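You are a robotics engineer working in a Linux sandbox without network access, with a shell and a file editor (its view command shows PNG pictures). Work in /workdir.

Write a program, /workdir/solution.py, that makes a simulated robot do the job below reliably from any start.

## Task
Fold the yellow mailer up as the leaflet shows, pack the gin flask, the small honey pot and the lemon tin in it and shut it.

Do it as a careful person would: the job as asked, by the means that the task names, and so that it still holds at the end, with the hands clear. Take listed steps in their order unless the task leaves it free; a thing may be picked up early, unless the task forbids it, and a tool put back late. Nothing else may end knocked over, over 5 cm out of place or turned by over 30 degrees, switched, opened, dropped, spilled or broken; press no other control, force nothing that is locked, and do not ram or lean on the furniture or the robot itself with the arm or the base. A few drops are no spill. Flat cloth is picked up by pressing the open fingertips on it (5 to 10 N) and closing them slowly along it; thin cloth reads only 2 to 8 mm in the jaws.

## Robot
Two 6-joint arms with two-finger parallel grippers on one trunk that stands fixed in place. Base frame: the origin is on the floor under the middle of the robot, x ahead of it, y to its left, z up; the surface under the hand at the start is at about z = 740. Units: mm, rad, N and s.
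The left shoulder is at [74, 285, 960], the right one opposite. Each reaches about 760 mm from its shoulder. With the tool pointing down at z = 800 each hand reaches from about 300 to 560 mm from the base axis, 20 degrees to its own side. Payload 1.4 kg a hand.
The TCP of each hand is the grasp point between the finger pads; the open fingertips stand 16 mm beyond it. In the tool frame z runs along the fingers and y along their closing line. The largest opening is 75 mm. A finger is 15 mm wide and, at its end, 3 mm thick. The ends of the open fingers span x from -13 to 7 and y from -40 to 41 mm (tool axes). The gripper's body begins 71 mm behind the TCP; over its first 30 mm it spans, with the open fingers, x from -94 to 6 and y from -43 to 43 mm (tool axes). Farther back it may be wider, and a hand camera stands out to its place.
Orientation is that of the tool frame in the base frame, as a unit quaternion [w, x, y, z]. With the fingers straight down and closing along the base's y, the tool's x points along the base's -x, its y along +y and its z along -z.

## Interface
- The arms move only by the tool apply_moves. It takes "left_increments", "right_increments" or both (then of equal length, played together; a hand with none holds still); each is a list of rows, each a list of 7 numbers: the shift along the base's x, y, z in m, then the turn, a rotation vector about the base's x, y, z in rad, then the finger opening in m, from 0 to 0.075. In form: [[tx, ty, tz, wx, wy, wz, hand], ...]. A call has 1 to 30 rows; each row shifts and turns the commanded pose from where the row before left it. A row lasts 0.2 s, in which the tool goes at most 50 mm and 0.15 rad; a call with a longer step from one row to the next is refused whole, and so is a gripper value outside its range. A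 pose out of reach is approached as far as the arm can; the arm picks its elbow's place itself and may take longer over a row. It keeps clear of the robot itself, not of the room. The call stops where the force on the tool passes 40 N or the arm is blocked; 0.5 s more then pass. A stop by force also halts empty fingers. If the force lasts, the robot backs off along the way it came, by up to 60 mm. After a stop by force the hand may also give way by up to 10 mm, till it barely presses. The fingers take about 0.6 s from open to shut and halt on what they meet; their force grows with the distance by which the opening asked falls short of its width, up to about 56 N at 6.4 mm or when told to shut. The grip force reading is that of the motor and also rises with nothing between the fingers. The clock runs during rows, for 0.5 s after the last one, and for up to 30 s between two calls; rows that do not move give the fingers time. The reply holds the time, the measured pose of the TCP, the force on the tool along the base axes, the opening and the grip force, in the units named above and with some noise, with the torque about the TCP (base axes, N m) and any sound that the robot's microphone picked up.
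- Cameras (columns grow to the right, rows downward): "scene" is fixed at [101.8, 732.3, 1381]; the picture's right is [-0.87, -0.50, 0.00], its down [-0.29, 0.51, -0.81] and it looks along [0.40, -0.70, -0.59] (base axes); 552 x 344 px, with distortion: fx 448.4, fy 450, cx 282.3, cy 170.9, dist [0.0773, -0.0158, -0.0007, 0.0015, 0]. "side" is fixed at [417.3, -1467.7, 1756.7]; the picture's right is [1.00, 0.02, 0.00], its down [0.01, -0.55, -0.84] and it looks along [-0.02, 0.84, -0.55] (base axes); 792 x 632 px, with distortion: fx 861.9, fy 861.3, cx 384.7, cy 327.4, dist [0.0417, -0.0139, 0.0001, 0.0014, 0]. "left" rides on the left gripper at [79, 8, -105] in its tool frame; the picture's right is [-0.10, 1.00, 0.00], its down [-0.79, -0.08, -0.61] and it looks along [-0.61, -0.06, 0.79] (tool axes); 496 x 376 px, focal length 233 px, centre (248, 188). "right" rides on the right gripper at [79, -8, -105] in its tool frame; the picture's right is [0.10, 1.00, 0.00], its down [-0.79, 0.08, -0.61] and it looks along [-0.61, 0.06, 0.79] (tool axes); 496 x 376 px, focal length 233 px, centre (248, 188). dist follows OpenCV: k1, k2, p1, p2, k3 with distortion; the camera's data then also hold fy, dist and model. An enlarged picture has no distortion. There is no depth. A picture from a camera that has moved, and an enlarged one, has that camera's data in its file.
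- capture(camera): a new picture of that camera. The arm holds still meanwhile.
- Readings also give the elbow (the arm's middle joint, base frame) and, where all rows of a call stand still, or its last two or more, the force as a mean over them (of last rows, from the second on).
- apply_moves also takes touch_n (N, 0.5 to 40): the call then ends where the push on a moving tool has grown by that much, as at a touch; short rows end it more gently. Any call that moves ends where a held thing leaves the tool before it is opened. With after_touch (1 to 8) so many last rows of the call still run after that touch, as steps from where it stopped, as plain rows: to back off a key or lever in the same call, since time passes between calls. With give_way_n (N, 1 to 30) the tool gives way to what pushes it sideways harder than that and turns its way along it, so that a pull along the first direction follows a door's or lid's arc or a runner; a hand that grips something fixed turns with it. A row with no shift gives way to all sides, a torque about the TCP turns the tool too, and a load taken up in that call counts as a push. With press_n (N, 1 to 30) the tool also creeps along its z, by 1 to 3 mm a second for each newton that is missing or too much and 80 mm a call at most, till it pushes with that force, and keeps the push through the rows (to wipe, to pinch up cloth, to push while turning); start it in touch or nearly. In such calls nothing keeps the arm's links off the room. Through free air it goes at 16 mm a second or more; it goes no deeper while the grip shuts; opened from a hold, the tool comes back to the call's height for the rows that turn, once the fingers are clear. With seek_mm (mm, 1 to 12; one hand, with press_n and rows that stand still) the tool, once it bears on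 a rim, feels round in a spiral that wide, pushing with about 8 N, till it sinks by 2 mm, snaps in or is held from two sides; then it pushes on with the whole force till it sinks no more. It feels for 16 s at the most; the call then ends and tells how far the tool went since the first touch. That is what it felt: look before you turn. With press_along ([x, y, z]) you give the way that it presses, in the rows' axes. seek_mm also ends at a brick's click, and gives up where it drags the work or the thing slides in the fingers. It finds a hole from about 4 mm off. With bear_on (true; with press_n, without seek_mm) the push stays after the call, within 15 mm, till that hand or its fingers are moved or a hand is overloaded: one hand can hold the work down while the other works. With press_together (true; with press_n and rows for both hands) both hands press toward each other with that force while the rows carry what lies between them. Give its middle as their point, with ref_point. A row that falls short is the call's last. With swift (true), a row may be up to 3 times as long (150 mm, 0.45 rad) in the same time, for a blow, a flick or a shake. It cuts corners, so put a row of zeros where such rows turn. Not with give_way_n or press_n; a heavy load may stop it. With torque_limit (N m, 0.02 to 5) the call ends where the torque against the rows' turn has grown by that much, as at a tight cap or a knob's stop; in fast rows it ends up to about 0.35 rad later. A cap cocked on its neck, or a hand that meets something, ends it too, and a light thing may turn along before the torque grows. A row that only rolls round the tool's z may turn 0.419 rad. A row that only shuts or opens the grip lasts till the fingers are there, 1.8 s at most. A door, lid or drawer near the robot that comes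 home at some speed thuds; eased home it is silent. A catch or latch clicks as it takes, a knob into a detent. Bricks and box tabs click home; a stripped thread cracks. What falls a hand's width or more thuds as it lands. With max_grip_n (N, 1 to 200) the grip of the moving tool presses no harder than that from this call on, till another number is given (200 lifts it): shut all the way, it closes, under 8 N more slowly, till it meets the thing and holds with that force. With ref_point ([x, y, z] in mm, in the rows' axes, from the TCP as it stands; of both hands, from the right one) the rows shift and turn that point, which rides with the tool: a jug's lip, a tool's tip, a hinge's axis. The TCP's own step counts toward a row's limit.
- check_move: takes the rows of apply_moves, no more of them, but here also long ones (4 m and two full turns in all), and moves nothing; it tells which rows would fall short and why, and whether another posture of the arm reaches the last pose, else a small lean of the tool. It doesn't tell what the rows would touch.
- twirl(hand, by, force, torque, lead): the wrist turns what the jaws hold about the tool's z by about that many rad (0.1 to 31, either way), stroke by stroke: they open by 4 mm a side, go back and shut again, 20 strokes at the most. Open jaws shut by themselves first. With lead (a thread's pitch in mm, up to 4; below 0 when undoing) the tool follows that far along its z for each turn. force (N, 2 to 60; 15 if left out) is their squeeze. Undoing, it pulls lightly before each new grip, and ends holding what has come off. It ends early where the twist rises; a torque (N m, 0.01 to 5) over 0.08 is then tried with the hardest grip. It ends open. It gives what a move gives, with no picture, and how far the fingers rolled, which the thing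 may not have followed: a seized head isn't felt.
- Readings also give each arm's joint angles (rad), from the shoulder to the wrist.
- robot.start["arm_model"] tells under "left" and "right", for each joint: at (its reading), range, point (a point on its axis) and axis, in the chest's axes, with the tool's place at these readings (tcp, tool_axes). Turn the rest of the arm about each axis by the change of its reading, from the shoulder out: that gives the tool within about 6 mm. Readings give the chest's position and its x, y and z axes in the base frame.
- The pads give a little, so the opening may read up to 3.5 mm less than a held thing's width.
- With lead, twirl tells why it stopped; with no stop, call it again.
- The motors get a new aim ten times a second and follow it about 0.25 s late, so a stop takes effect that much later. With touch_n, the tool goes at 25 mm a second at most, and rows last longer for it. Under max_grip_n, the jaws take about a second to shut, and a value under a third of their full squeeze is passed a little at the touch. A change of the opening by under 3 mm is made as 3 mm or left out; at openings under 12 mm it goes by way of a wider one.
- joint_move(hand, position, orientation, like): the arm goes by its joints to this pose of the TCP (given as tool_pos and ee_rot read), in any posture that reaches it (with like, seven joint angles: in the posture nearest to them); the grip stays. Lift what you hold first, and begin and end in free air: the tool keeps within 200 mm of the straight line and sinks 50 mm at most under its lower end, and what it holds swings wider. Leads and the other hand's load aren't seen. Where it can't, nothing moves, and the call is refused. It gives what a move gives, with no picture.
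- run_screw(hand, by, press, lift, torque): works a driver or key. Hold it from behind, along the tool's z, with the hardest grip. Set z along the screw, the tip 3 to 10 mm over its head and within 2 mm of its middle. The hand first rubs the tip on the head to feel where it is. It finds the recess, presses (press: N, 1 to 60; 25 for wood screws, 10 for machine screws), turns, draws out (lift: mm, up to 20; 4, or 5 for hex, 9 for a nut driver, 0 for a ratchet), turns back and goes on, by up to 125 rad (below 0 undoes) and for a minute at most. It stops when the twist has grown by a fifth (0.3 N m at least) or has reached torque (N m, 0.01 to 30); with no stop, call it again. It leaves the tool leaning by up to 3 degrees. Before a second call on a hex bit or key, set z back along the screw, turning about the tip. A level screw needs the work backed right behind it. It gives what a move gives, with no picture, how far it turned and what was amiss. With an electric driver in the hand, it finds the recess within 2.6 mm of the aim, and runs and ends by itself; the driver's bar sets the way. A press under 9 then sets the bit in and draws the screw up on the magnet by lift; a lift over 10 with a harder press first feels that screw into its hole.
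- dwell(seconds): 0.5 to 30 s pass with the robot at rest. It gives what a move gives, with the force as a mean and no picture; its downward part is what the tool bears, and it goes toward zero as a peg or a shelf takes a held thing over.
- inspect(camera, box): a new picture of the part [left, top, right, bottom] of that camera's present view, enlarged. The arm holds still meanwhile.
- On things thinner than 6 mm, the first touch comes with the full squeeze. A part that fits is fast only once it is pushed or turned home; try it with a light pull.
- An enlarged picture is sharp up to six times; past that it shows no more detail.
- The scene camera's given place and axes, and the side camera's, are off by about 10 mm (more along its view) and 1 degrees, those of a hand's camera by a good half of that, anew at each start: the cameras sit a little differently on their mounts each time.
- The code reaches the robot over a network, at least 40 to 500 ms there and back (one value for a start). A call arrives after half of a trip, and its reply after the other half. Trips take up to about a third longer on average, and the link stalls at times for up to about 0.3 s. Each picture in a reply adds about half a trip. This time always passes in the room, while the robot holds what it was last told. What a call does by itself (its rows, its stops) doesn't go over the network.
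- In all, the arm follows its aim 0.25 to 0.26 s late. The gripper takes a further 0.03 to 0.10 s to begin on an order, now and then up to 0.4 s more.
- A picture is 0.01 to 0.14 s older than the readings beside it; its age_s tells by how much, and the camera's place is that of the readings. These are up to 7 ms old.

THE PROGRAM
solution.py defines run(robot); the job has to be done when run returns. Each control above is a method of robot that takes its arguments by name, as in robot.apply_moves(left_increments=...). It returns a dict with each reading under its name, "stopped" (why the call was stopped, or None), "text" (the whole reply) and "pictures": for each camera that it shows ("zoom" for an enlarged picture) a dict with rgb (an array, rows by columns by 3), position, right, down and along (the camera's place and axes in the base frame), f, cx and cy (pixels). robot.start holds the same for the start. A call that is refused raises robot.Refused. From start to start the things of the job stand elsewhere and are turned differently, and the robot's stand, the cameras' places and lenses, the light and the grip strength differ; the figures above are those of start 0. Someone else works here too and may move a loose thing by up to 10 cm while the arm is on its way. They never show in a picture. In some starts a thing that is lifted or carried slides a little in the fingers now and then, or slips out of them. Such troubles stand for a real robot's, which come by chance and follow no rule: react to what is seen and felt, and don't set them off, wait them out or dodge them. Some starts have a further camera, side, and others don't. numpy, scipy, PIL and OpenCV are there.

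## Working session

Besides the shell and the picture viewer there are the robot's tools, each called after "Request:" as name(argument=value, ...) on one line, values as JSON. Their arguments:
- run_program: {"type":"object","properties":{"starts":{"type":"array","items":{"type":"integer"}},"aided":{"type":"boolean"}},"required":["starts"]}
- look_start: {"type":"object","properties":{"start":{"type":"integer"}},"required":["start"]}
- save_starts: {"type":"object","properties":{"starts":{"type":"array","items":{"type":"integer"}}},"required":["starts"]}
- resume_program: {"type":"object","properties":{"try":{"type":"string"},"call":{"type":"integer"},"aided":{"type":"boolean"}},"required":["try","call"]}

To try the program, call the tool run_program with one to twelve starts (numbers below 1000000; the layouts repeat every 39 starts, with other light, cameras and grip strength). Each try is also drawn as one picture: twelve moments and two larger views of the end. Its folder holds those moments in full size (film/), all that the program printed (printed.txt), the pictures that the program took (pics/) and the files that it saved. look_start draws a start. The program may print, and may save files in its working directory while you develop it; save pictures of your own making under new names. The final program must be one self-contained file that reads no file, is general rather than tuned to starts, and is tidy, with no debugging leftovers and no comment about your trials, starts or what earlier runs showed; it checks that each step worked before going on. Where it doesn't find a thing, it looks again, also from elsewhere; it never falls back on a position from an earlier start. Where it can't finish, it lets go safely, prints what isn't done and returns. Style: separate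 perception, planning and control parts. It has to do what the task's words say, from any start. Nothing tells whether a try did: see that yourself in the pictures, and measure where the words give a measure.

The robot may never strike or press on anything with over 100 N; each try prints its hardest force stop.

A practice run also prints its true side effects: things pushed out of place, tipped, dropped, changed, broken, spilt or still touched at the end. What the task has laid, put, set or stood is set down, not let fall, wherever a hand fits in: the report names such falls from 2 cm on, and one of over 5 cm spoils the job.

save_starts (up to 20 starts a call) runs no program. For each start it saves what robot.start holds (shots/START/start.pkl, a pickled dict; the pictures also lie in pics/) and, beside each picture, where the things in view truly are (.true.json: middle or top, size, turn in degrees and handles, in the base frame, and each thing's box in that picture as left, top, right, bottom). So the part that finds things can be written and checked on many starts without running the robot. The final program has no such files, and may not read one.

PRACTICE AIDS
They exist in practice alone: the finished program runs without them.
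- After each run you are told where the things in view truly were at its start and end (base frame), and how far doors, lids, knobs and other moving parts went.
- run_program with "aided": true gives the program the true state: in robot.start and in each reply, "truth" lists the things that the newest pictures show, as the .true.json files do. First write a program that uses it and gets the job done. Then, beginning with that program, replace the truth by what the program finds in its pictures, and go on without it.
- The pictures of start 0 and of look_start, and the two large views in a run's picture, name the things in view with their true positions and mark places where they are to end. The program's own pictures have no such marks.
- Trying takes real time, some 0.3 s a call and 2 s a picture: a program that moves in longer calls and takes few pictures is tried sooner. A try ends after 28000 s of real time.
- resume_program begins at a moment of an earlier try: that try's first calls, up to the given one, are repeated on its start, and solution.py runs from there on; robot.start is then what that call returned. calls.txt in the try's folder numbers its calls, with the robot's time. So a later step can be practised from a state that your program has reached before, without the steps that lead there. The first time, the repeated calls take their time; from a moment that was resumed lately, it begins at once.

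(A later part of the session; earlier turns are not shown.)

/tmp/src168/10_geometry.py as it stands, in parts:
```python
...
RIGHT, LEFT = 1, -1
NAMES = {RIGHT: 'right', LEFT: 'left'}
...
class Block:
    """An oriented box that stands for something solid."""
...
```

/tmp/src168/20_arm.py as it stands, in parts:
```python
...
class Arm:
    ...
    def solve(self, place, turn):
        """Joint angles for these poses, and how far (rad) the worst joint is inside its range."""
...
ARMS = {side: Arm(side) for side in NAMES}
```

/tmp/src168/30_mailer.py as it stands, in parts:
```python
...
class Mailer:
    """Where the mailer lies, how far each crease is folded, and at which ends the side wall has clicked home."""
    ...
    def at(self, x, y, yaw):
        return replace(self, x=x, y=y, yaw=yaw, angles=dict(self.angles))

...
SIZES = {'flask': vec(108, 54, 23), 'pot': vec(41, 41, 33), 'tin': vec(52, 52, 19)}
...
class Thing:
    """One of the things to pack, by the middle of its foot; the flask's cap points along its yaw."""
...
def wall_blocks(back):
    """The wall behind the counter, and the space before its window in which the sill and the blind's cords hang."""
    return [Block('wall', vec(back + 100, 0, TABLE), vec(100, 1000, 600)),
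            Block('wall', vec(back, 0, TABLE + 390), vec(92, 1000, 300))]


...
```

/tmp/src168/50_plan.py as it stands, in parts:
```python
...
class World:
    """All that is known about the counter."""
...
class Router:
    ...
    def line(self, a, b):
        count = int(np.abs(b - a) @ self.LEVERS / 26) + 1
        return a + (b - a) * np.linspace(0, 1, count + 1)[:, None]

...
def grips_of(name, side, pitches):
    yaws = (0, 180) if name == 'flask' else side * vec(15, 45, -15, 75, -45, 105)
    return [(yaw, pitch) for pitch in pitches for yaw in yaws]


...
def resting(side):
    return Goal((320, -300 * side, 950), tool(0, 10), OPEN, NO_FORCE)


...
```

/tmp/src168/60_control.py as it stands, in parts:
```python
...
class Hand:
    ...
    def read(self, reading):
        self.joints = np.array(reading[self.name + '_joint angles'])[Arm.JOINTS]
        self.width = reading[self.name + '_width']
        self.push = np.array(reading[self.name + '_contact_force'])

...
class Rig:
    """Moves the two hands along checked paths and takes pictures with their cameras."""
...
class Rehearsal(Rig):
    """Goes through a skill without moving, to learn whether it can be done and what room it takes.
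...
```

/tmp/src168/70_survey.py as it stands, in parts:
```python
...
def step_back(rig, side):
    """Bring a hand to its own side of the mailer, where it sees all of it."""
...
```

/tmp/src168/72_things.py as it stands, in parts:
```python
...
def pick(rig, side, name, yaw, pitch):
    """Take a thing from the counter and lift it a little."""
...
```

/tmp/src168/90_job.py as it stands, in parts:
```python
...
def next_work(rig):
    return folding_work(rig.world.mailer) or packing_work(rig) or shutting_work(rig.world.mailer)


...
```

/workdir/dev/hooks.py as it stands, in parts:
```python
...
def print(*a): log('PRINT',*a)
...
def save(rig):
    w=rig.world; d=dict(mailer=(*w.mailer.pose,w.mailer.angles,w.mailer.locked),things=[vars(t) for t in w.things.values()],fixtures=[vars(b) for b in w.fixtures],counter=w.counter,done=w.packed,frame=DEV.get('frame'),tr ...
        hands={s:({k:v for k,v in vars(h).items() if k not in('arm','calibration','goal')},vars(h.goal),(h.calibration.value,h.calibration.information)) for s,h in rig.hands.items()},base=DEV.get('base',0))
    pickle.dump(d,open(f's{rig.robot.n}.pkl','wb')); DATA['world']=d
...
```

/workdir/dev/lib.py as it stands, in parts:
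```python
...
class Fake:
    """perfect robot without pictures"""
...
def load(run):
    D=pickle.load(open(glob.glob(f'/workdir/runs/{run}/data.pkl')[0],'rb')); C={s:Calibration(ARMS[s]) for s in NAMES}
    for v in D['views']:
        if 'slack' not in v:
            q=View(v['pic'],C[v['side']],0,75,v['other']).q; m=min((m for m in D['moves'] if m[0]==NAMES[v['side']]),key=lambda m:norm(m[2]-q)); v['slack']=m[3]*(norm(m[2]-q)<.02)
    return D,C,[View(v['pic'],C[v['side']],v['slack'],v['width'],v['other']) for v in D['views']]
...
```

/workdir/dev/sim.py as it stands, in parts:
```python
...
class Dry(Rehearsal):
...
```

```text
truly, at the start (base frame, mm): yellow mailer middle [401.0, -20.0, 741.0], turned -76.0 degrees; gin flask middle [346.0, 313.0, 751.0], turned -55.0 degrees; yellow mailer inside top [405.0, -19.0, 743.0], turned -76.0 degrees; small honey pot middle [472.0, -344.0, 756.0], turned 55.0 degrees; lemon tin middle [394.0, -281.0, 749.0], turned 110.0 degrees; yellow mailer left front ear middle [295.0, 71.0, 741.0], turned to -0.0 degrees (shut 90.0, open 0.0); yellow mailer left outer wall middle [372.0, 99.0, 741.0], turned to -0.0 degrees (shut 90.0, open 0.0); yellow mailer left wall top middle [364.0, 130.0, 741.0], turned to 0.0 degrees (shut 90.0, open 0.0); yellow mailer left inner wall middle [357.0, 161.0, 741.0], turned to 0.0 degrees (shut 90.0, open 0.0); yellow mailer left back ear middle [453.0, 110.0, 741.0], turned to 0.0 degrees (shut 90.0, open 0.0); yellow mailer front wall middle [321.0, -40.0, 741.0], turned to 0.0 degrees (shut 90.0, open 0.0); yellow mailer back wall middle [482.0, 0.0, 741.0], turned to -0.0 degrees (shut 90.0, open 0.0); yellow mailer left lid wing middle [537.0, 119.0, 741.0], turned to 0.0 degrees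 (shut 90.0, open 0.0); yellow mailer right front ear middle [349.0, -150.0, 741.0], turned to -0.0 degrees (shut 90.0, open 0.0); yellow mailer lid middle [561.0, 19.0, 741.0], turned to -0.0 degrees (shut 90.0, open 0.0); yellow mailer right outer wall middle [430.0, -139.0, 741.0], turned to -0.0 degrees (shut 90.0, open 0.0)
truly, at the end (base frame, mm): yellow mailer middle [415.0, 0.0, 741.0], turned -90.0 degrees; gin flask middle [437.0, 13.0, 754.0], turned 179.0 degrees; yellow mailer inside top [419.0, 0.0, 743.0], turned -90.0 degrees; small honey pot middle [389.0, 37.0, 759.0], turned 39.0 degrees; lemon tin middle [395.0, -43.0, 752.0], turned 98.0 degrees; yellow mailer right wall top middle [414.0, -90.0, 800.0], turned to 81.5 degrees (shut 90.0, open 0.0); yellow mailer left wall top middle [415.0, 91.0, 800.0], turned to 81.3 degrees (shut 90.0, open 0.0); yellow mailer right front ear middle [383.0, -90.0, 769.0], turned to 89.5 degrees (shut 90.0, open 0.0); yellow mailer left front ear middle [384.0, 91.0, 769.0], turned to 89.5 degrees (shut 90.0, open 0.0); yellow mailer right lid wing middle [415.0, -81.0, 776.0], turned to 91.3 degrees (shut 90.0, open 0.0); yellow mailer right outer wall middle [414.0, -93.0, 771.0], turned to 89.6 degrees (shut 90.0, open 0.0); yellow mailer left lid wing middle [416.0, 81.0, 776.0], turned to 93.3 degrees (shut 90.0, open 0.0); yellow mailer left outer wall middle [415.0, 94.0, 771.0], turned to 89.6 degrees (shut 90.0, open 0.0); yellow mailer right inner wall middle [414.0, -86.0, 772.0], turned to 97.7 degrees (shut 90.0, open 0.0); yellow mailer left inner wall middle [415.0, 87.0, 772.0], turned to 97.9 degrees (shut 90.0, open 0.0); yellow mailer right back ear middle [444.0, -90.0, 769.0], turned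 to 89.5 degrees (shut 90.0, open 0.0)
truly, parts that move: yellow mailer left front ear turns from 90 (shut) to 0 (open) degrees: -0 at the start, -0 to 172 on the way, 89.5 at the end; yellow mailer left outer wall turns from 90 (shut) to 0 (open) degrees: -0 at the start, -0 to 90.6 on the way, 89.6 at the end; yellow mailer left wall top turns from 90 (shut) to 0 (open) degrees: 0 at the start, 0 to 98.8 on the way, 81.3 at the end; yellow mailer left inner wall turns from 90 (shut) to 0 (open) degrees: 0 at the start, -1.5 to 110.5 on the way, 97.9 at the end; yellow mailer left back ear turns from 90 (shut) to 0 (open) degrees: 0 at the start, 0 to 172 on the way, 89.5 at the end; yellow mailer front wall turns from 90 (shut) to 0 (open) degrees: 0 at the start, -0.4 to 92.5 on the way, 89.3 at the end; yellow mailer back wall turns from 90 (shut) to 0 (open) degrees: -0 at the start, -0 to 91.3 on the way, 91 at the end; yellow mailer left lid wing turns from 90 (shut) to 0 (open) degrees: 0 at the start, -1.4 to 172 on the way, 93.3 at the end
The mailer is folded, packed and shut.

start 264: the program ran to its end; ended at 1400 s after 649 calls; force stops 0; side effects: none; picture: runs/169_start264/film.png
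truly, at the start (base frame, mm): yellow mailer middle [438.0, -47.0, 741.0], turned -66.0 degrees; gin flask middle [470.0, 350.0, 751.0], turned -117.0 degrees; yellow mailer inside top [441.0, -45.0, 743.0], turned -66.0 degrees; small honey pot middle [692.0, -195.0, 756.0], turned 7.0 degrees; lemon tin middle [420.0, -313.0, 749.0], turned -90.0 degrees; yellow mailer right front ear middle [409.0, -184.0, 741.0], turned to -0.0 degrees (shut 90.0, open 0.0); yellow mailer left wall top middle [375.0, 95.0, 741.0], turned to 0.0 degrees (shut 90.0, open 0.0); yellow mailer left inner wall middle [362.0, 124.0, 741.0], turned to 0.0 degrees (shut 90.0, open 0.0); yellow mailer left front ear middle [317.0, 24.0, 741.0], turned to -0.0 degrees (shut 90.0, open 0.0); yellow mailer left outer wall middle [388.0, 65.0, 741.0], turned to -0.0 degrees (shut 90.0, open 0.0); yellow mailer right outer wall middle [487.0, -159.0, 741.0], turned to -0.0 degrees (shut 90.0, open 0.0); yellow mailer right wall top middle [500.0, -188.0, 741.0], turned to 0.0 degrees (shut 90.0, open 0.0); yellow mailer right inner wall middle [513.0, -217.0, 741.0], turned to 0.0 degrees (shut 90.0, open 0.0); yellow mailer front wall middle [362.0, -80.0, 741.0], turned to 0.0 degrees (shut 90.0, open 0.0); yellow mailer left back ear middle [466.0, 90.0, 741.0], turned to 0.0 degrees (shut 90.0, open 0.0); yellow mailer right back ear middle [558.0, -118.0, 741.0], turned to 0.0 degrees (shut 90.0, open 0.0)
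truly, at the end (base frame, mm): yellow mailer middle [417.0, 3.0, 741.0], turned -92.0 degrees; gin flask middle [441.0, 15.0, 754.0], turned 179.0 degrees; yellow mailer inside top [421.0, 3.0, 743.0], turned -92.0 degrees; small honey pot middle [393.0, 43.0, 759.0], turned -12.0 degrees; lemon tin middle [404.0, -45.0, 752.0], turned -109.0 degrees; yellow mailer right wall top middle [414.0, -87.0, 800.0], turned to 81.5 degrees (shut 90.0, open 0.0); yellow mailer left wall top middle [421.0, 93.0, 800.0], turned to 82.5 degrees (shut 90.0, open 0.0); yellow mailer left front ear middle [390.0, 94.0, 769.0], turned to 89.5 degrees (shut 90.0, open 0.0); yellow mailer right front ear middle [384.0, -86.0, 769.0], turned to 89.5 degrees (shut 90.0, open 0.0); yellow mailer right lid wing middle [415.0, -78.0, 776.0], turned to 91.2 degrees (shut 90.0, open 0.0); yellow mailer right outer wall middle [414.0, -90.0, 771.0], turned to 89.6 degrees (shut 90.0, open 0.0); yellow mailer left lid wing middle [421.0, 83.0, 776.0], turned to 94.9 degrees (shut 90.0, open 0.0); yellow mailer left outer wall middle [421.0, 97.0, 771.0], turned to 89.6 degrees (shut 90.0, open 0.0); yellow mailer right inner wall middle [414.0, -83.0, 772.0], turned to 97.7 degrees (shut 90.0, open 0.0); yellow mailer left inner wall middle [420.0, 89.0, 772.0], turned to 96.7 degrees (shut 90.0, open 0.0); yellow mailer right back ear middle [444.0, -88.0, 769.0], turned to 89.5 degrees (shut 90.0, open 0.0)
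truly, parts that move: yellow mailer right front ear turns from 90 (shut) to 0 (open) degrees: -0 at the start, -0 to 172 on the way, 89.5 at the end; yellow mailer left wall top turns from 90 (shut) to 0 (open) degrees: 0 at the start, 0 to 98.8 on the way, 82.5 at the end; yellow mailer left inner wall turns from 90 (shut) to 0 (open) degrees: 0 at the start, 0 to 106.3 on the way, 96.7 at the end; yellow mailer left front ear turns from 90 (shut) to 0 (open) degrees: -0 at the start, -0 to 172 on the way, 89.5 at the end; yellow mailer left outer wall turns from 90 (shut) to 0 (open) degrees: -0 at the start, -0 to 90.5 on the way, 89.6 at the end; yellow mailer right outer wall turns from 90 (shut) to 0 (open) degrees: -0 at the start, -0 to 90.6 on the way, 89.6 at the end; yellow mailer right wall top turns from 90 (shut) to 0 (open) degrees: 0 at the start, 0 to 99.6 on the way, 81.5 at the end; yellow mailer right inner wall turns from 90 (shut) to 0 (open) degrees: 0 at the start, 0 to 106.1 on the way, 97.7 at the end
The mailer is folded, packed and shut.
```

```bash
cd /workdir && cat src/72_things.py src/78_pack.py && python3 - <<'E'
import glob,os,numpy as np
from PIL import Image,ImageDraw
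out=Image.new('RGB',(496*3,376*2))
def put(i,f):
    im=Image.open(f).convert('RGB').resize((496,376)); a=(255*(np.asarray(im)/255)**0.7).astype('uint8'); im=Image.fromarray(a); ImageDraw.Draw(im).text((3,3),f[9:],fill=(255,0,0)); out.paste(im,(i%3*496,i//3*376))
P=lambda s:sorted(glob.glob(f'runs/169_start{s}/pics/*.png'))
p=P(253); put(0,p[-3]); put(3,p[-4])
p=P(256); put(1,p[-1]); put(4,p[-36])
p=P(260); put(2,p[-2]); put(5,sorted(glob.glob('runs/169_start260/film/*'))[-1])
out.save('v/f169.png')
E
```

```text
# ======================================================================================
# Skills: handling the things
# ======================================================================================

GRIP_FORCE = {'flask': 35, 'pot': 22, 'tin': 22}


def pick(rig, side, name, yaw, pitch):
    """Take a thing from the counter and lift it a little."""
    world, hand = rig.world, rig.hands[side]
    for _ in range(3):
        rig.travel(side, grasp_of(world.things[name], yaw, pitch).back(65).moved(2.5 * max(0, pitch - 22) * Z))
        if rig.spot(side, name) < 12:
            break
    thing = world.things[name]
    grasp = grasp_of(thing, yaw, pitch)
    if pitch > 22:
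        rig.travel(side, grasp.back(65))
    rig.move({side: grasp.back(32)}, free=True)
    rig.settle(side)
    rig.keep_clear(side, [grasp.back(distance) for distance in (24, 12, 0)], world.solids(but=name))
    rig.move({side: grasp}, step=12)
    rig.move({side: Goal(width=0)}, hold=5, max_grip_n=GRIP_FORCE[name])
    rig.require(abs(hand.width + 1 - thing.size[1]) < 4.5, f'the fingers missed the {name}')
    hand.load = Load(world.things.pop(name), *rig.pose(side))
    rig.move({side: hand.goal.moved(20 * Z)}, step=10)


def set_down(rig, side, foot, turn):
    """Carry the held thing low over the counter and set it down with its foot at this place."""
    hand = rig.hands[side]
    load, goal = hand.load, Goal(foot, turn, 0, at=hand.load.foot)
    rig.travel(side, goal.moved(20 * Z))
    rig.settle(side, 3)
    rig.move({side: goal.moved(-Z)}, step=5, hold=1)
    hand.load = None
    rig.move({side: Goal(width=min(OPEN, load.thing.size[1] + 20))}, hold=3)
    rig.move({side: hand.goal.back(55)})


def park(rig, side, name, grip, target, yaw):
    """Move a thing to another place on the counter."""
    pick(rig, side, name, *grip)
    set_down(rig, side, target.foot, grasp_of(target, yaw, grip[1]).turn)
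    rig.world.things[name] = target


def put_back(rig, side):
    """Return the held thing to where it was taken from."""
    load = rig.hands[side].load
    set_down(rig, side, load.thing.foot, load.turn)
    rig.world.things[load.thing.name] = load.thing


# ======================================================================================
# Skills: packing
# ======================================================================================

PACKING_PITCHES = {'flask': (10, 0, 20), 'pot': (21,), 'tin': (26,)}


def stow(stance, turn, way):
    """Lower the held thing into the mailer, its foot along these points, and let go of it."""
    hand, name = stance.hand, stance.hand.load.thing.name
    goals = [Goal(point, turn, 0, at=hand.load.foot) for point in way]
    stance.approach(lambda: goals[0])
    stance.keep_clear(goals, ('lid', 'tuck', 'wing'), fingers=False)
    stance.keep_clear(goals, ('inner', 'top'))
    for goal in goals[1:]:
        stance.move(goal, step=8)
        if stance.lag()[2] < -13:
            stance.move(goals[0], step=10)
            raise Setback(f'the {name} does not get down to the floor of the mailer')
    stance.rig.require(hand.holds(), f'the {name} slipped out of the fingers')
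    width, hand.load = hand.load.thing.size[1] + 10, None
    stance.rig.world.packed[name] = vec(way[-1][0] * stance.end, way[-1][1])
    stance.move(Goal(goals[-1].place - stance.lag() * (0.7, 0.7, 0), at=goals[-1].at))
    stance.move(Goal(width=width), hold=3)
    stance.move(stance.now.moved((-0.1 * way[-1][0], -5, 72)), step=15)


def pack_flask(rig, side, grip):
    """Lay the flask along the middle of the floor, with room beside its cap."""
    rest(rig, -side)
    pick(rig, side, 'flask', *grip)
    x = 10.5 if grip[0] == 0 else -15 - 0.3 * grip[1]
    stow(Stance(rig, side), facing(90, grip[1], -4), [(x, -7, 72), (x, -3, 30), (x, -2, 12), (x, -2, 1)])


def make_room(rig, side, pitch):
    """Put the fingers between the flask and the front wall and spread them, which slides the flask to the back."""
    stance, x = Stance(rig, side), rig.world.packed['flask'][0]
    entry = Goal((1.35 * x * side, -27, 75), facing(90, pitch, 10), 0)
    stance.approach(lambda: entry)
    stance.keep_clear([entry, entry.moved((0, 5, -63), width=30)], ('lid', 'tuck', 'wing', 'inner', 'top'))
    stance.move(entry.moved((0, -9, -43)), entry.moved((0, -9, -63)), step=8)
    blocked = stance.lag()[2] < -7
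    if not blocked:
        stance.move(*[entry.moved((0, -9 + 13.5 * share, -63), width=30 * share) for share in np.linspace(0.2, 1, 5)], hold=2)
        rig.world.packed['flask'] = vec(x, 25)
    stance.move(entry.moved((0, -3, -60), width=0), entry, step=12)
    rig.require(not blocked, 'there is no gap before the flask')


def draw_back(stance, x):
    """Bear on the tin with shut fingers and draw it deeper into the nook, where no finger fits beside it."""
    def aim(y, z, **rest):
        return Goal((x, y, z), width=0, at=5 * X, **rest)

    stance.move(aim(-27, 50), aim(-27, 30), step=10, hold=2, free=True)
    for _ in range(2):
        stance.move(aim(-27, 20), Goal(force=-2 * Z), aim(-18, 20, force=(0, 1, -2)), step=3, hold=1)
        stance.move(aim(-18, 33, force=Y), aim(-27, 33, force=NO_FORCE), step=5)
    stance.move(aim(-27, 80), step=15)


def pack_round(rig, side, name, grip):
    """Stand the pot close before the flask's body, or lay the tin in the nook by its cap: the tuck flap needs room at the front."""
    stance, body = Stance(rig, side), np.sign(rig.world.packed['flask'][0]) * side
    rest(rig, -side)
    pick(rig, side, name, *grip)
    if name == 'pot':
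        roll, way = 0, [(35, -24, 72), (35, -27, 36), (35, -27, 14), (35, -24, 4), (35, -18, 0.5)]
    else:
        roll, way = 9 * body, [(-42, -22, 72), (-43, -21, 38), (-44, -21, 16), (-45, -19, 7), (-47, -16, 4)]
    stow(stance, leaning(grip[1], roll), [(x * body, y, z) for x, y, z in way])
    if name == 'tin':
        draw_back(stance, -46 * body)
```

View /workdir/v/f169.png

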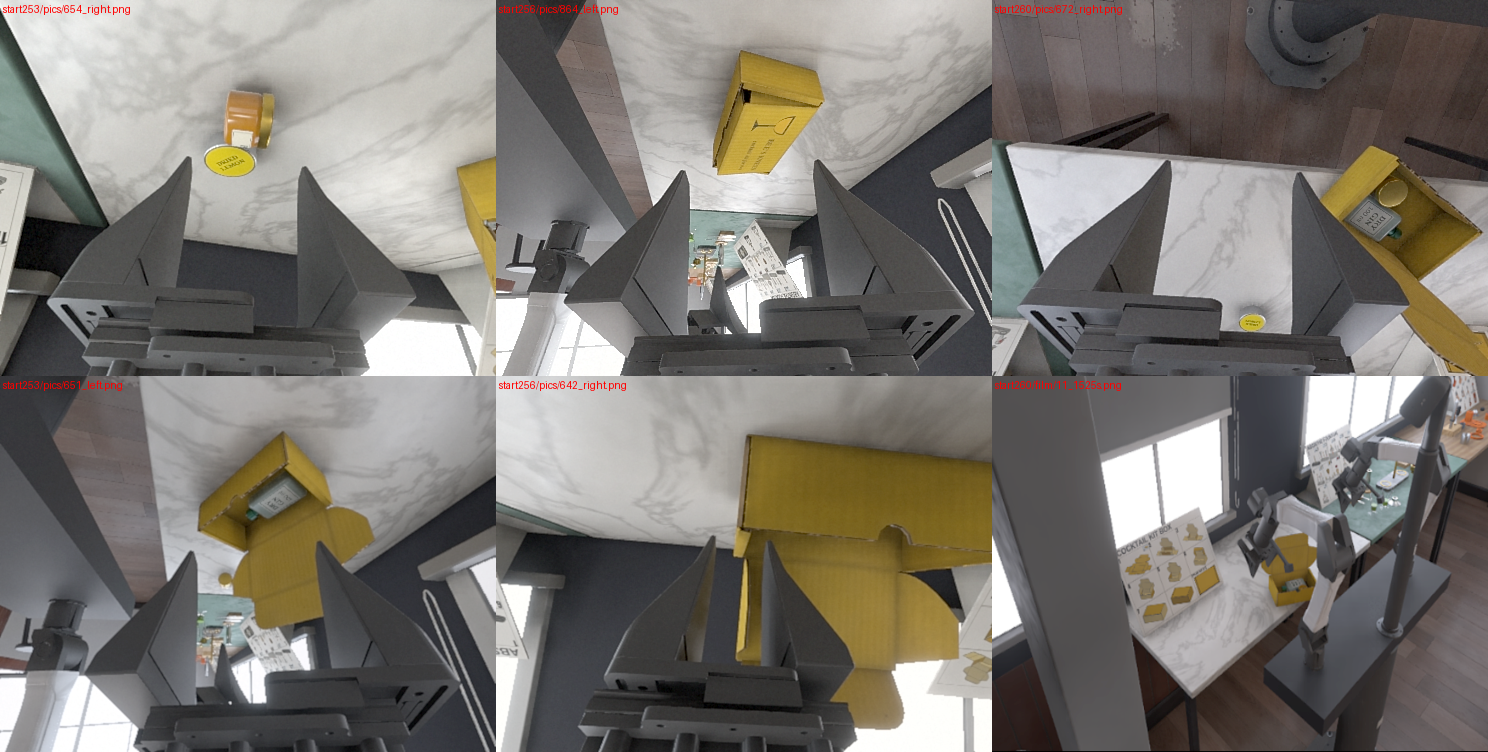

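```bash
cd /workdir && cat src/45_find.py && grep -n "SIZES\|^class Thing\|^def grasp_of\|^def grips_of\|^def parking_places\|^class Load" src/*.py | head -30 && sed -n '/^SIZES/,/^class World/p' src/30_mailer.py && sed -n '/^def grasp_of/,/^def parking/p' src/50_plan.py | head -60; cat src/70_survey.py | sed -n 40,105p
```

```text
# ======================================================================================
# Perception: the counter, the leaflet and the things to pack
# ======================================================================================

def find_counter(views):
    """The counter's front and back (x) and its right and left ends (y), where the bright top stops."""
    xs, ys = np.arange(110, 930, 3.), np.arange(-720, 720, 3.)
    points = np.dstack([*np.meshgrid(xs, ys), np.full((len(ys), len(xs)), TABLE)])
    light, total = 0, 1e-9
    for view in views:
        pixels = view.project(points)
        weight = sample(view.seen, pixels) * (view.depth(points) > 50) * unit(view.place - points)[..., 2] ** 8
        light, total = light + weight * sample(view.light, pixels), total + weight
    light = np.ma.masked_array(light / total, total < 1e-3)

    def rise(profile, places, allowed):
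        """Where the profile first gets bright; without a clear step, the first place that was seen."""
        seen = ~np.ma.getmaskarray(profile)
        profile = np.interp(np.arange(len(places)), np.flatnonzero(seen), profile[seen])
        steps = np.convolve(np.sqrt(profile), [1, 1, 1, 0, 0, 0, -1, -1, -1], 'same')
        steps = np.where(allowed, np.pad(steps[5:-5], 5), 0)
        return places[steps.argmax() if steps.max() > 4.5 else seen.argmax()]

    front = max(TRUNK.half[0], rise(np.ma.median(light[np.abs(ys) < 400], 0), xs, (xs > 140) & (xs < 400)))
    back = rise(np.ma.median(light[(ys > -450) & (ys < -50)], 0)[::-1], xs[::-1], np.abs(xs[::-1] - front - 530) < 70)
    across = np.ma.median(light[:, (xs > front + 50) & (xs < front + 200)], 1)
    return front, min(back, front + 545), rise(across, ys, ys < -420), rise(across[::-1], ys[::-1], ys[::-1] > 420)


def find_leaflet(mailer, views):
    """The leaflet, by the row of three yellow boxes along its foot."""
    figures = [(u, w, 1) for u in range(22, 130, 13) for w in (21, 36, 61, 76)]
    figures += [(middle + u, w, 1) for middle in (210, 346) for u in (-42, -21, 0, 21, 42) for w in (42, 58)]
    figures += [(u, w, -1) for u in (-6, 4, 145, 279) for w in (20, 35, 50, 65, 80)]
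    figures += [(u, w, -1) for u in range(15, 400, 25) for w in (-6, 5, 96)]
    figures = np.array(figures, float)
    points = np.column_stack([figures[:, 1] * sin(36), figures[:, 0], TABLE + figures[:, 1] * cos(36)])
    views = [copy.copy(view) for view in views]
    for view in views:
        view.evidence = (view.evidence + 0.3 * view.seen) * (1 - view.silhouette(mailer.outlines()))
    pose, score = best_pose(points, figures[:, 2] / len(figures), views, vec(570, 130, 0), vec(190, 220, 24))
    return leaflet_block(*pose) if score > 0.35 else None


def coloured_parts(thing):
    """Corners of the convex parts of a thing that stand out from the counter by their colour."""
    if thing.name == 'flask':
        body = [(x, y, z) for x, half in ((-54, 23), (-50, 27), (31, 27), (36, 21)) for y in (-half, half) for z in (3, 21)]
        parts = [body, [(x, y, z) for x in (36, 54) for y in (-9, 9) for z in (4, 19)]]
    else:
        radius, heights = (20.5, (2, 33)) if thing.name == 'pot' else (23.5, (19,))
        parts = [[(radius * cos(a), radius * sin(a), z) for a in range(0, 360, 20) for z in heights]]
    return [thing.foot + np.array(part) @ about(Z, thing.yaw).T for part in parts]


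class Colours:
    """The blue and the yellow patches of a view that belong neither to the mailer nor to the leaflet."""

    def __init__(self, view, world):
        self.view = view
        known = cv2.dilate(view.silhouette(world.mailer.outlines()) | view.cover(world.fixtures), np.ones((5, 5), 'u1'))
        pixels = np.dstack(np.meshgrid(*map(np.arange, view.light.shape[::-1])))
        ground = view.lift(pixels, TABLE + 10)
        counter = (world.on_counter(ground, -12) | world.on_counter(view.lift(pixels, TABLE + 34), 0)) * view.seen
        self.open = counter * (1 - known)
        plain = view.rgb[(self.open > 0) & (view.light > 60)]
        white = np.median(plain, 0) if len(plain) > 500 else vec(150, 150, 150)
        self.balanced = view.rgb / white.astype('f4')
        red, green, blue = self.balanced.transpose(2, 0, 1)
        brightest = self.balanced.max(2) + 0.07
        warm = np.clip(((np.minimum(red, 1.15 * green) - blue) / brightest - 0.16) * 12, -1, 1)
        cool = np.clip((((green + 2 * blue) / 3 - red) / brightest - 0.06) * 30, -1, 1)
        steep = counter * world.on_counter(ground, 6) * (unit(view.place - ground)[..., 2] > 0.4)
        patches = cv2.morphologyEx(((cool > 0) * steep).astype('u1'), cv2.MORPH_CLOSE, np.ones((3, 3), 'u1'))
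        for contour in cv2.findContours(patches, cv2.RETR_EXTERNAL, cv2.CHAIN_APPROX_SIMPLE)[0]:
            cv2.drawContours(patches, [cv2.convexHull(contour)], 0, 1, -1)
        cool = np.maximum(cool, 1.5 * cv2.erode(patches, np.ones((3, 3), 'u1')).astype('f4') - 1)
        self.maps = {True: cool * steep, False: warm * self.open}

    def candidates(self, name):
        """A thing at each patch of its colour that is large enough."""
        view, size = self.view, SIZES[name]
        _, labels, stats, middles = cv2.connectedComponentsWithStats((self.maps[name == 'flask'] > 0.3).astype('u1'))
        for label in np.flatnonzero(stats[1:, cv2.CC_STAT_AREA] > 40) + 1:
            place = view.lift(middles[label], TABLE + 0.8 * size[2])
            area = stats[label, cv2.CC_STAT_AREA] * (view.depth(place) / view.focal) ** 2
            red, green, blue = self.balanced[labels == label].mean(0)
            amber = (red - green) / max(red - blue, 0.01)
            if 0.2 < area / size[0] / size[1] < 3 and {'flask': True, 'pot': amber > 0.16, 'tin': amber < 0.22}[name]:
                spread = view.lift(np.argwhere(labels == label)[:, ::-1], TABLE + size[2])[:, :2]
                yaw = bearing(*np.linalg.eigh(np.cov(spread.T))[1][:, 1])
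                for turn in (0, 180)[:1 + (name == 'flask')]:
                    yield Thing(name, place[0], place[1], yaw + turn)

    def misses(self, thing):
        """Whether the view shows the thing's place clearly, and it is not there."""
        pixels = self.view.project(np.vstack(coloured_parts(thing)))
        clear = unit(self.view.place - thing.foot)[2] > 0.5 and 60 < self.view.depth(thing.foot) < 520
        return clear and sample(self.open, pixels).mean() > 0.9 and self.match(thing)[0] < 0.1

    def frames(self, thing):
        """Whether the picture holds all of a thing, with some counter round it."""
        points = np.vstack(coloured_parts(thing))
        pixels = self.view.project(points + 12 * unit((points - thing.foot) * [1, 1, 0]))
        return (pixels > 0).all() and (pixels < self.open.shape[::-1]).all()

    def match(self, thing):
        """How much of the thing's outline holds its colour, from -1 to 1; and that in mm2."""
        parts = [self.view.project(part) for part in coloured_parts(thing)]
        depth = self.view.depth(thing.foot)
        low = np.floor(np.vstack(parts).min(0)).astype(int) - 1
        size = np.ceil(np.vstack(parts).max(0)).astype(int) + 2 - low
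        if depth < 60 or size.max() > 400:
            return np.zeros(2)
        mask = np.zeros(size[::-1] * 3, 'u1')
        for part in parts:
            fill(mask, cv2.convexHull(((part - low) * 3 + 1).astype('f4'))[:, 0])
        mask = cv2.resize(mask.astype('f4'), tuple(size), interpolation=cv2.INTER_AREA)
        patch = cv2.warpAffine(self.maps[thing.name == 'flask'], np.c_[np.eye(2), -low], tuple(size), flags=cv2.INTER_NEAREST)
        return (mask * patch).sum() * vec(1 / max(mask.sum(), 1), (depth / self.view.focal) ** 2)


def polish(thing, colours):
    """Shift a thing until it matches the colours best."""
    def score(candidate):
        return sum(colour.match(candidate)[0] for colour in colours)

    best = score(thing)
    for step in (5, 2.5, 1, 0.4):
        for _ in range(6):
            moves = [replace(thing, **{key: getattr(thing, key) + sign * step})
                     for key in POSE[:2 + (thing.name == 'flask')] for sign in (1, -1)]
            values = [score(move) for move in moves]
            if max(values) <= best:
                break
            best, thing = max(values), moves[int(np.argmax(values))]
    return thing


def find_things(names, views, world):
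    """The named things, as far as the views show them."""
    colours = [Colours(view, world) for view in views]
    options = []
    for name in names:
        distinct = []
        for thing in (thing for colour in colours for thing in colour.candidates(name)):
            if all(norm(thing.foot - other.foot) > 20 or name == 'flask' and abs(wrap(thing.yaw - other.yaw)) > 40
                   for other in distinct):
                distinct.append(thing)
        distinct = sorted(distinct, key=lambda thing: -sum(max(colour.match(thing)[0], 0) for colour in colours))[:4]
        rated = [(0, None)]
        for thing in distinct:
            seeing = [colour for colour in colours if colour.match(thing)[0] > 0.05]
            thing = polish(thing, seeing)
            matches = np.array([colour.match(thing) for colour in colours])
            if matches[:, 0].max() > 0.4:
                rated.append((np.maximum(matches[:, 1], 0.2 * matches[:, 1]).sum(), thing))
        options.append(rated)
    apart = [choice for choice in itertools.product(*options)
             if all(a is None or b is None or norm(a.foot - b.foot) > 32 for (_, a), (_, b) in itertools.combinations(choice, 2))]
    best = max(apart, key=lambda choice: sum(score for score, _ in choice))
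    return {thing.name: thing for _, thing in best if thing}

src/30_mailer.py:143:SIZES = {'flask': vec(108, 54, 23), 'pot': vec(41, 41, 33), 'tin': vec(52, 52, 19)}
src/30_mailer.py:147:class Thing:
src/30_mailer.py:161:        return SIZES[self.name]
src/45_find.py:83:        view, size = self.view, SIZES[name]
src/50_plan.py:17:        return [name for name in SIZES if name not in self.packed]
src/50_plan.py:204:def grasp_of(thing, yaw, pitch):
src/50_plan.py:211:def grips_of(name, side, pitches):
src/50_plan.py:216:class Load:
src/50_plan.py:237:def parking_places(world, thing, swept, busy):
src/70_survey.py:58:    world.things = find_things(SIZES, wide, world)
src/90_job.py:64:            return Work(f'fetch the {name}', [fetch], world.mailer.pose, things=SIZES)
src/90_job.py:168:            if Rehearsal(rig, pose, SIZES).passes(partial(pick, side=side, name=name, yaw=grip[0], pitch=grip[1]))]
src/90_job.py:182:                if ARMS[side].solve(handy.place, handy.turn)[1] > 0.15 and Rehearsal(rig, things=SIZES).passes(way):
SIZES = {'flask': vec(108, 54, 23), 'pot': vec(41, 41, 33), 'tin': vec(52, 52, 19)}


@dataclass
class Thing:
    """One of the things to pack, by the middle of its foot; the flask's cap points along its yaw."""
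    name: str
    x: float
    y: float
    yaw: float = 0.
    floor: float = TABLE

    @property
    def foot(self):
        return vec(self.x, self.y, self.floor)

    @property
    def size(self):
        return SIZES[self.name]

    def block(self):
        return Block(self.name, self.foot + self.size[2] / 2 * Z, self.size / 2, about(Z, self.yaw))


def wall_blocks(back):
    """The wall behind the counter, and the space before its window in which the sill and the blind's cords hang."""
    return [Block('wall', vec(back + 100, 0, TABLE), vec(100, 1000, 600)),
            Block('wall', vec(back, 0, TABLE + 390), vec(92, 1000, 300))]


def leaflet_block(x, y, yaw, width=420):
    """The leaning leaflet and its prop, by the corner on the counter at the robot's right."""
    turn = about(Z, yaw) @ about(Y, 36)
    half = vec(70, width / 2, 165)
    return Block('leaflet', vec(x, y, TABLE) + turn @ half, half, turn)

def grasp_of(thing, yaw, pitch):
    """The hand round a thing; for the flask, yaw counts from the way its cap points."""
    flask = thing.name == 'flask'
    middle = thing.foot + about(Z, thing.yaw) @ vec(-7 * flask, 0, thing.size[2] / 2 + 1)
    return Goal(middle, tool(yaw + thing.yaw * flask, pitch), min(OPEN, thing.size[1] + 24), at=-6 * Z)


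def grips_of(name, side, pitches):
    yaws = (0, 180) if name == 'flask' else side * vec(15, 45, -15, 75, -45, 105)
    return [(yaw, pitch) for pitch in pitches for yaw in yaws]


class Load:
    """A held thing: where it was taken from, and how it sits in the hand that took it at this pose."""

    def __init__(self, thing, place, turn):
        self.thing, self.turn, self.foot = thing, turn, (thing.foot - place) @ turn * [1, 0, 1]
        counts, inner = np.ceil(thing.size / 20).astype(int), thing.size / 2 - 9
        points = np.array(list(itertools.product(*map(np.linspace, -inner, inner, counts + 1))))
        if thing.name != 'flask':
            points[:, :2] *= np.minimum(inner[0] / np.maximum(norm(points[:, :2]), 1), 1)[:, None]
        block = thing.block()
        self.points = self.foot + (points @ block.turn.T + block.centre - thing.foot) @ turn

    def spheres(self, place, turn):
        return np.insert(place[..., None, :] + self.points @ np.swapaxes(turn, -1, -2), 3, 9, -1)


def room_for(thing, swept):
    """The gap between a thing and some spheres."""
    return (thing.block().distance(swept[:, :3]) - swept[:, 3]).min(initial=1e3)


def parking_places(world, thing, swept, busy):

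def survey(rig):
    """Find the blank, calibrate both arms on it, and find all else on the counter."""
    world = rig.world
    world.fixtures = [leaflet_block(410, -60, 0, 900), Block('unseen', vec(500, 0, TABLE), vec(400, 900, 50))]
    first = [rig.view(side, rig.robot.start['pictures'][name]) for side, name in NAMES.items()]
    for yaw in (0, 20, -20):
        wide, first = first + sweep_counter(rig, yaw), []
        world.mailer, _ = search_mailer(Mailer(400, 0, 0), wide, (220, 260, 180))
        mailer = calibrate(world.mailer, wide + circle_blank(rig, LEFT) + circle_blank(rig, RIGHT))
        if mailer:
            break
    rig.require(mailer, 'the flat mailer was not found')
    for hand in rig.hands.values():
        hand.rebase(OPEN)
    world.mailer, world.counter = mailer, find_counter(wide)
    leaflet = find_leaflet(mailer, wide) or find_leaflet(mailer, sweep_counter(rig, -20))
    world.fixtures = wall_blocks(world.counter[1]) + [leaflet] * bool(leaflet)
    world.things = find_things(SIZES, wide, world)
    seek_things(rig)


def seek_things(rig):
    """Look all over the counter for the things whose place is not known."""
    world = rig.world
    for yaw in (0, 25, -25):
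        if any(name not in world.things for name in world.unpacked()):
            world.things = find_things(world.unpacked(), sweep_counter(rig, yaw), world)


def step_back(rig, side):
    """Bring a hand to its own side of the mailer, where it sees all of it."""
    arm, centre = ARMS[side], rig.world.mailer.centre
    places, turns = viewpoints(arm, centre + 20 * Z, attitudes(side, 62, 25), (400, 440))
    q, room = arm.solve(places, turns)
    aside = (side * (centre[1] - places[:, 1]) > 130) & ((places + turns @ arm.camera[0])[:, 0] > TRUNK.half[0] - 30)
    for k in np.flatnonzero((room > 0.1) & aside & (rig.router(side, OPEN).gaps(q) > 30))[:4]:
        with contextlib.suppress(Infeasible):
            return rig.travel(side, Goal(places[k], turns[k], OPEN))
    rest(rig, side)


def take_stock(rig):
    """Step back with both hands and see how the mailer and the things stand."""
    world = rig.world
    try:
        step_back(rig, RIGHT)
        step_back(rig, LEFT)
    except Infeasible:
        step_back(rig, LEFT)
        step_back(rig, RIGHT)
    views = [rig.view(side) for side in NAMES]
    for view in views:
        view.discount(world.solids(mailer=False))
    fit = reconstruct(world.mailer, views)
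    world.mailer = fit.mailer
    colours = [Colours(view, world) for view in views]
    for name, thing in list(world.things.items()):
        if any(c.misses(thing) for c in colours) and max(c.match(thing)[0] for c in colours) < 0.4:
            del world.things[name]
    seek_things(rig)
    for name, spot in world.slipped.items():
        if name not in world.things and len(world.mailer.locked) == 2 and all(np.abs(spot) < (95, 60)):
            world.packed[name] = spot
    world.slipped = {}
```

```bash
cd /workdir && cat dev/sim.py | head -70; grep -l "^.*SURVEY" runs/*_start{26,65,104,143,182,221}/log.txt 2>/dev/null | tail -3; for f in $(grep -l "SURVEY" runs/*_start{26,65,104,143,182,221}/log.txt 2>/dev/null | tail -2); do echo $f; grep "SURVEY\|DO park\|DO pack\|PRINT" $f | cut -c1-200; done; ls runs/169_start256/pics/*.png | tail -62 | xargs -n1 basename | tr '\n' ' '
```

```text
# offline planning check: the whole job on perfect rehearsal rigs
exec(open('/workdir/dev/lib.py').read())
import traceback
class Dry(Rehearsal):
    def __init__(s,rig): s.world,s.hands,s.heard,s.trace=rig.world,rig.hands,'',[]; s.rows=0; s.tries=rig.tries; s.caution=0; s.dead_ends=[]
    route=Rig.route
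    def travel(s,*a): Rig.travel(s,*a)
    def play(s,plans,*a): Rehearsal.play(s,plans,*a); s.rows+=len(list(plans.values())[0][0])+a[1]+3
def describe(k): return k.func.__name__+' '+' '.join(f'{a[0]}={np.round(b[-1]) if a=="poses" else np.round([b.x,b.y]) if a=="target" else b}' for a,b in k.keywords.items())
def layout(k):
    W=pickle.load(open('/workdir/dev/worlds.pkl','rb'))[k]; T=truths(k); m=T['yellow mailer']
    w=World(Mailer(*m['centre'][:2],m['yaw']),{n:Thing(n,*T[t]['centre'][:2],T[t]['yaw']+90) for n,t in TN.items()},counter=W[0])
    w.fixtures=wall_blocks(w.counter[1])+[leaflet_block(*W[1])]; return w
def dry(k,verbose=True):
    r=Rig(Fake(k)); r.world=layout(k); r=Dry(r); out=[]; t0=time.time()
    for s in NAMES: r.hands[s].goal=resting(s); r.hands[s].q=ARMS[s].solve(resting(s).place,resting(s).turn)[0]
    for i in range(60):
        for s in NAMES: step_back(r,s)
        w=next_work(r)
        if not w: break
        t=time.time()
        try: sk=plan(r,w); out.append(describe(sk)+' %.1fs'%(time.time()-t)); sk(r)
        except Setback as e: out.append('FAIL '+w.name+' '+str(e)+str([(f.name,f.lineno) for f in traceback.extract_tb(e.__traceback__)][1:])); break
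    print(k,'rows',r.rows,'cpu %.0f'%(time.time()-t0),'n',len(out),'slides',sum('slide' in o for o in out),'parks',sum('park' in o for o in out),r.world.mailer.pose,out[-1] if 'FAIL' in out[-1] else '')
    if verbose: print('\n'.join('   '+o for o in out))
    return r
if __name__=='__main__':
    for k in map(int,sys.argv[2:]): dry(k,sys.argv[1]=='v')
runs/133_start65/log.txt
runs/136_start65/log.txt
runs/162_start221/log.txt
runs/136_start65/log.txt
47 SURVEY [443.   -8.  -89.1] [ 344.  889. -549.  600.] [array([649.5, 183.8])] flask:[457. 439.]e4 pot:[ 489. -288.]e2 tin:[ 659. -177.]e2
47 DO park s=1 n=tin g=[15. 40.] t=[ 405. -375.] y=15.0 0.2s
346 DO pack_flask s=-1 g=[180   0] 0.1s
420 DO pack_round s=1 n=pot g=[15. 21.] 0.1s
447 DO pack_round s=1 n=tin g=[15. 26.] 0.1s
PRINT The mailer is folded, packed and shut.
runs/162_start221/log.txt
45 SURVEY [442.4  -8.2 -89.3] [ 344.  889. -549.  600.] [array([651.3, 182.6])] flask:[460. 438.]e4 pot:[ 486. -288.]e2 tin:[ 656. -178.]e1
45 DO park s=1 n=tin g=[15. 40.] t=[ 405. -375.] y=15.0 0.3s
385 DO pack_flask s=-1 g=[180   0] 0.1s
459 DO pack_round s=1 n=pot g=[15. 21.] 0.1s
487 DO pack_round s=1 n=tin g=[15. 26.] 0.1s
PRINT The mailer is folded, packed and shut.
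493_left.png 496_right.png 505_right.png 521_right.png 522_left.png 525_right.png 536_right.png 554_right.png 555_left.png 559_left.png 564_left.png 566_left.png 573_right.png 574_left.png 576_right.png 581_left.png 595_right.png 596_left.png 599_left.png 604_right.png 616_right.png 617_left.png 620_left.png 627_right.png 638_right.png 639_left.png 642_right.png 650_left.png 661_right.png 662_left.png 665_right.png 674_left.png 681_right.png 721_right.png 722_left.png 724_right.png 738_right.png 739_left.png 741_right.png 754_right.png 755_left.png 757_left.png 769_right.png 770_left.png 772_left.png 785_right.png 786_left.png 788_right.png 801_right.png 802_left.png 804_right.png 816_right.png 817_left.png 819_left.png 832_right.png 833_left.png 835_left.png 848_right.png 849_left.png 851_right.png 863_right.png 864_left.png 
```

```bash
cd /workdir && cat > /tmp/t3.py <<'E'
import sys; sys.argv=['x']
src=open('/workdir/dev/sim.py').read().split("if __name__")[0]; exec(src)
def setup(dx=0,back=0):
    d=pickle.load(open('/workdir/runs/162_start221/s487.pkl','rb'))
    r=Rig(Fake(26)); c=list(d['counter']); c[1]+=back
    r.world=World(Mailer(*d['mailer']).at(396,1,-119),{'tin':Thing('tin',656+dx,-178)},wall_blocks(c[1])+[Block(**b) for b in d['fixtures'][2:]],tuple(c),dict(d['done']))
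    r=Dry(r)
    for s in NAMES: r.hands[s].goal=resting(s); r.hands[s].q=ARMS[s].solve(resting(s).place,resting(s).turn)[0]
    for s in NAMES: step_back(r,s)
    return r
if __name__=='__main__':
  for dx,back in((0,0),(4,-4),(8,-9)):
    r=setup(dx,back); print(dx,back,list(r.world.packed))
    for side in NAMES:
      res=collections.Counter()
      for g in grips_of('tin',side,(10,0,25,40,50,-10,-20,-35)):
        h=Rehearsal(r,None,SIZES)
        try: pick(h,side,'tin',*g); res['ok %s'%str(g)]+=1
        except Infeasible as e: res[(g[1],str(e)[-28:],traceback.extract_tb(e.__traceback__)[1].line[:22])]+=1
      if side==RIGHT: print({k:v for k,v in res.items() if k[0] in('o',40,50,25)})
    t=time.time(); w=next_work(r); print(w.name,time.time()-t)
E
OMP_NUM_THREADS=1 python3 /tmp/t3.py
python3 - <<'E'
import glob,os,numpy as np
from PIL import Image,ImageDraw
fs=['574_left','661_right','662_left','721_right','722_left','741_right']
out=Image.new('RGB',(496*3,376*2))
for i,f in enumerate(fs):
    im=Image.open(f'/workdir/runs/169_start256/pics/{f}.png').convert('RGB')
    if i<5: im=im.crop((150,20,390,202)).resize((496,376),Image.LANCZOS)
    a=(255*(np.asarray(im)/255)**0.6).astype('uint8'); im=Image.fromarray(a); ImageDraw.Draw(im).text((3,3),f,fill=(255,0,0)); out.paste(im,(i%3*496,i//3*376))
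out.save('/workdir/v/f256.png')
E
```

```text
0 0 ['flask', 'pot']
{(25, 't of reach of its right hand', ''): 1, (25, 'the right hand cannot reach', ''): 5, 'ok (np.float64(15.0), 40)': 1, 'ok (np.float64(45.0), 40)': 1, 'ok (np.float64(-15.0), 40)': 1, (40, 'the right hand cannot reach', ''): 3, 'ok (np.float64(15.0), 50)': 1, 'ok (np.float64(45.0), 50)': 1, 'ok (np.float64(-15.0), 50)': 1, (50, 'the right hand cannot reach', ''): 2, 'ok (np.float64(-45.0), 50)': 1}
fetch the tin 0.18919587135314941
4 -4 ['flask', 'pot']
{(25, 'the right hand cannot reach', ''): 6, 'ok (np.float64(15.0), 40)': 1, 'ok (np.float64(45.0), 40)': 1, 'ok (np.float64(-15.0), 40)': 1, (40, 'the right hand cannot reach', ''): 3, 'ok (np.float64(15.0), 50)': 1, 'ok (np.float64(45.0), 50)': 1, 'ok (np.float64(-15.0), 50)': 1, (50, 'the right hand cannot reach', ''): 2, 'ok (np.float64(-45.0), 50)': 1}
fetch the tin 0.17079901695251465
8 -9 ['flask', 'pot']
{(25, 'the right hand cannot reach', ''): 6, 'ok (np.float64(15.0), 40)': 1, 'ok (np.float64(45.0), 40)': 1, 'ok (np.float64(-15.0), 40)': 1, (40, 'the right hand cannot reach', ''): 3, 'ok (np.float64(15.0), 50)': 1, 'ok (np.float64(45.0), 50)': 1, 'ok (np.float64(-15.0), 50)': 1, (50, 'the right hand cannot reach', ''): 2, 'ok (np.float64(-45.0), 50)': 1}
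fetch the tin 0.17519283294677734
```

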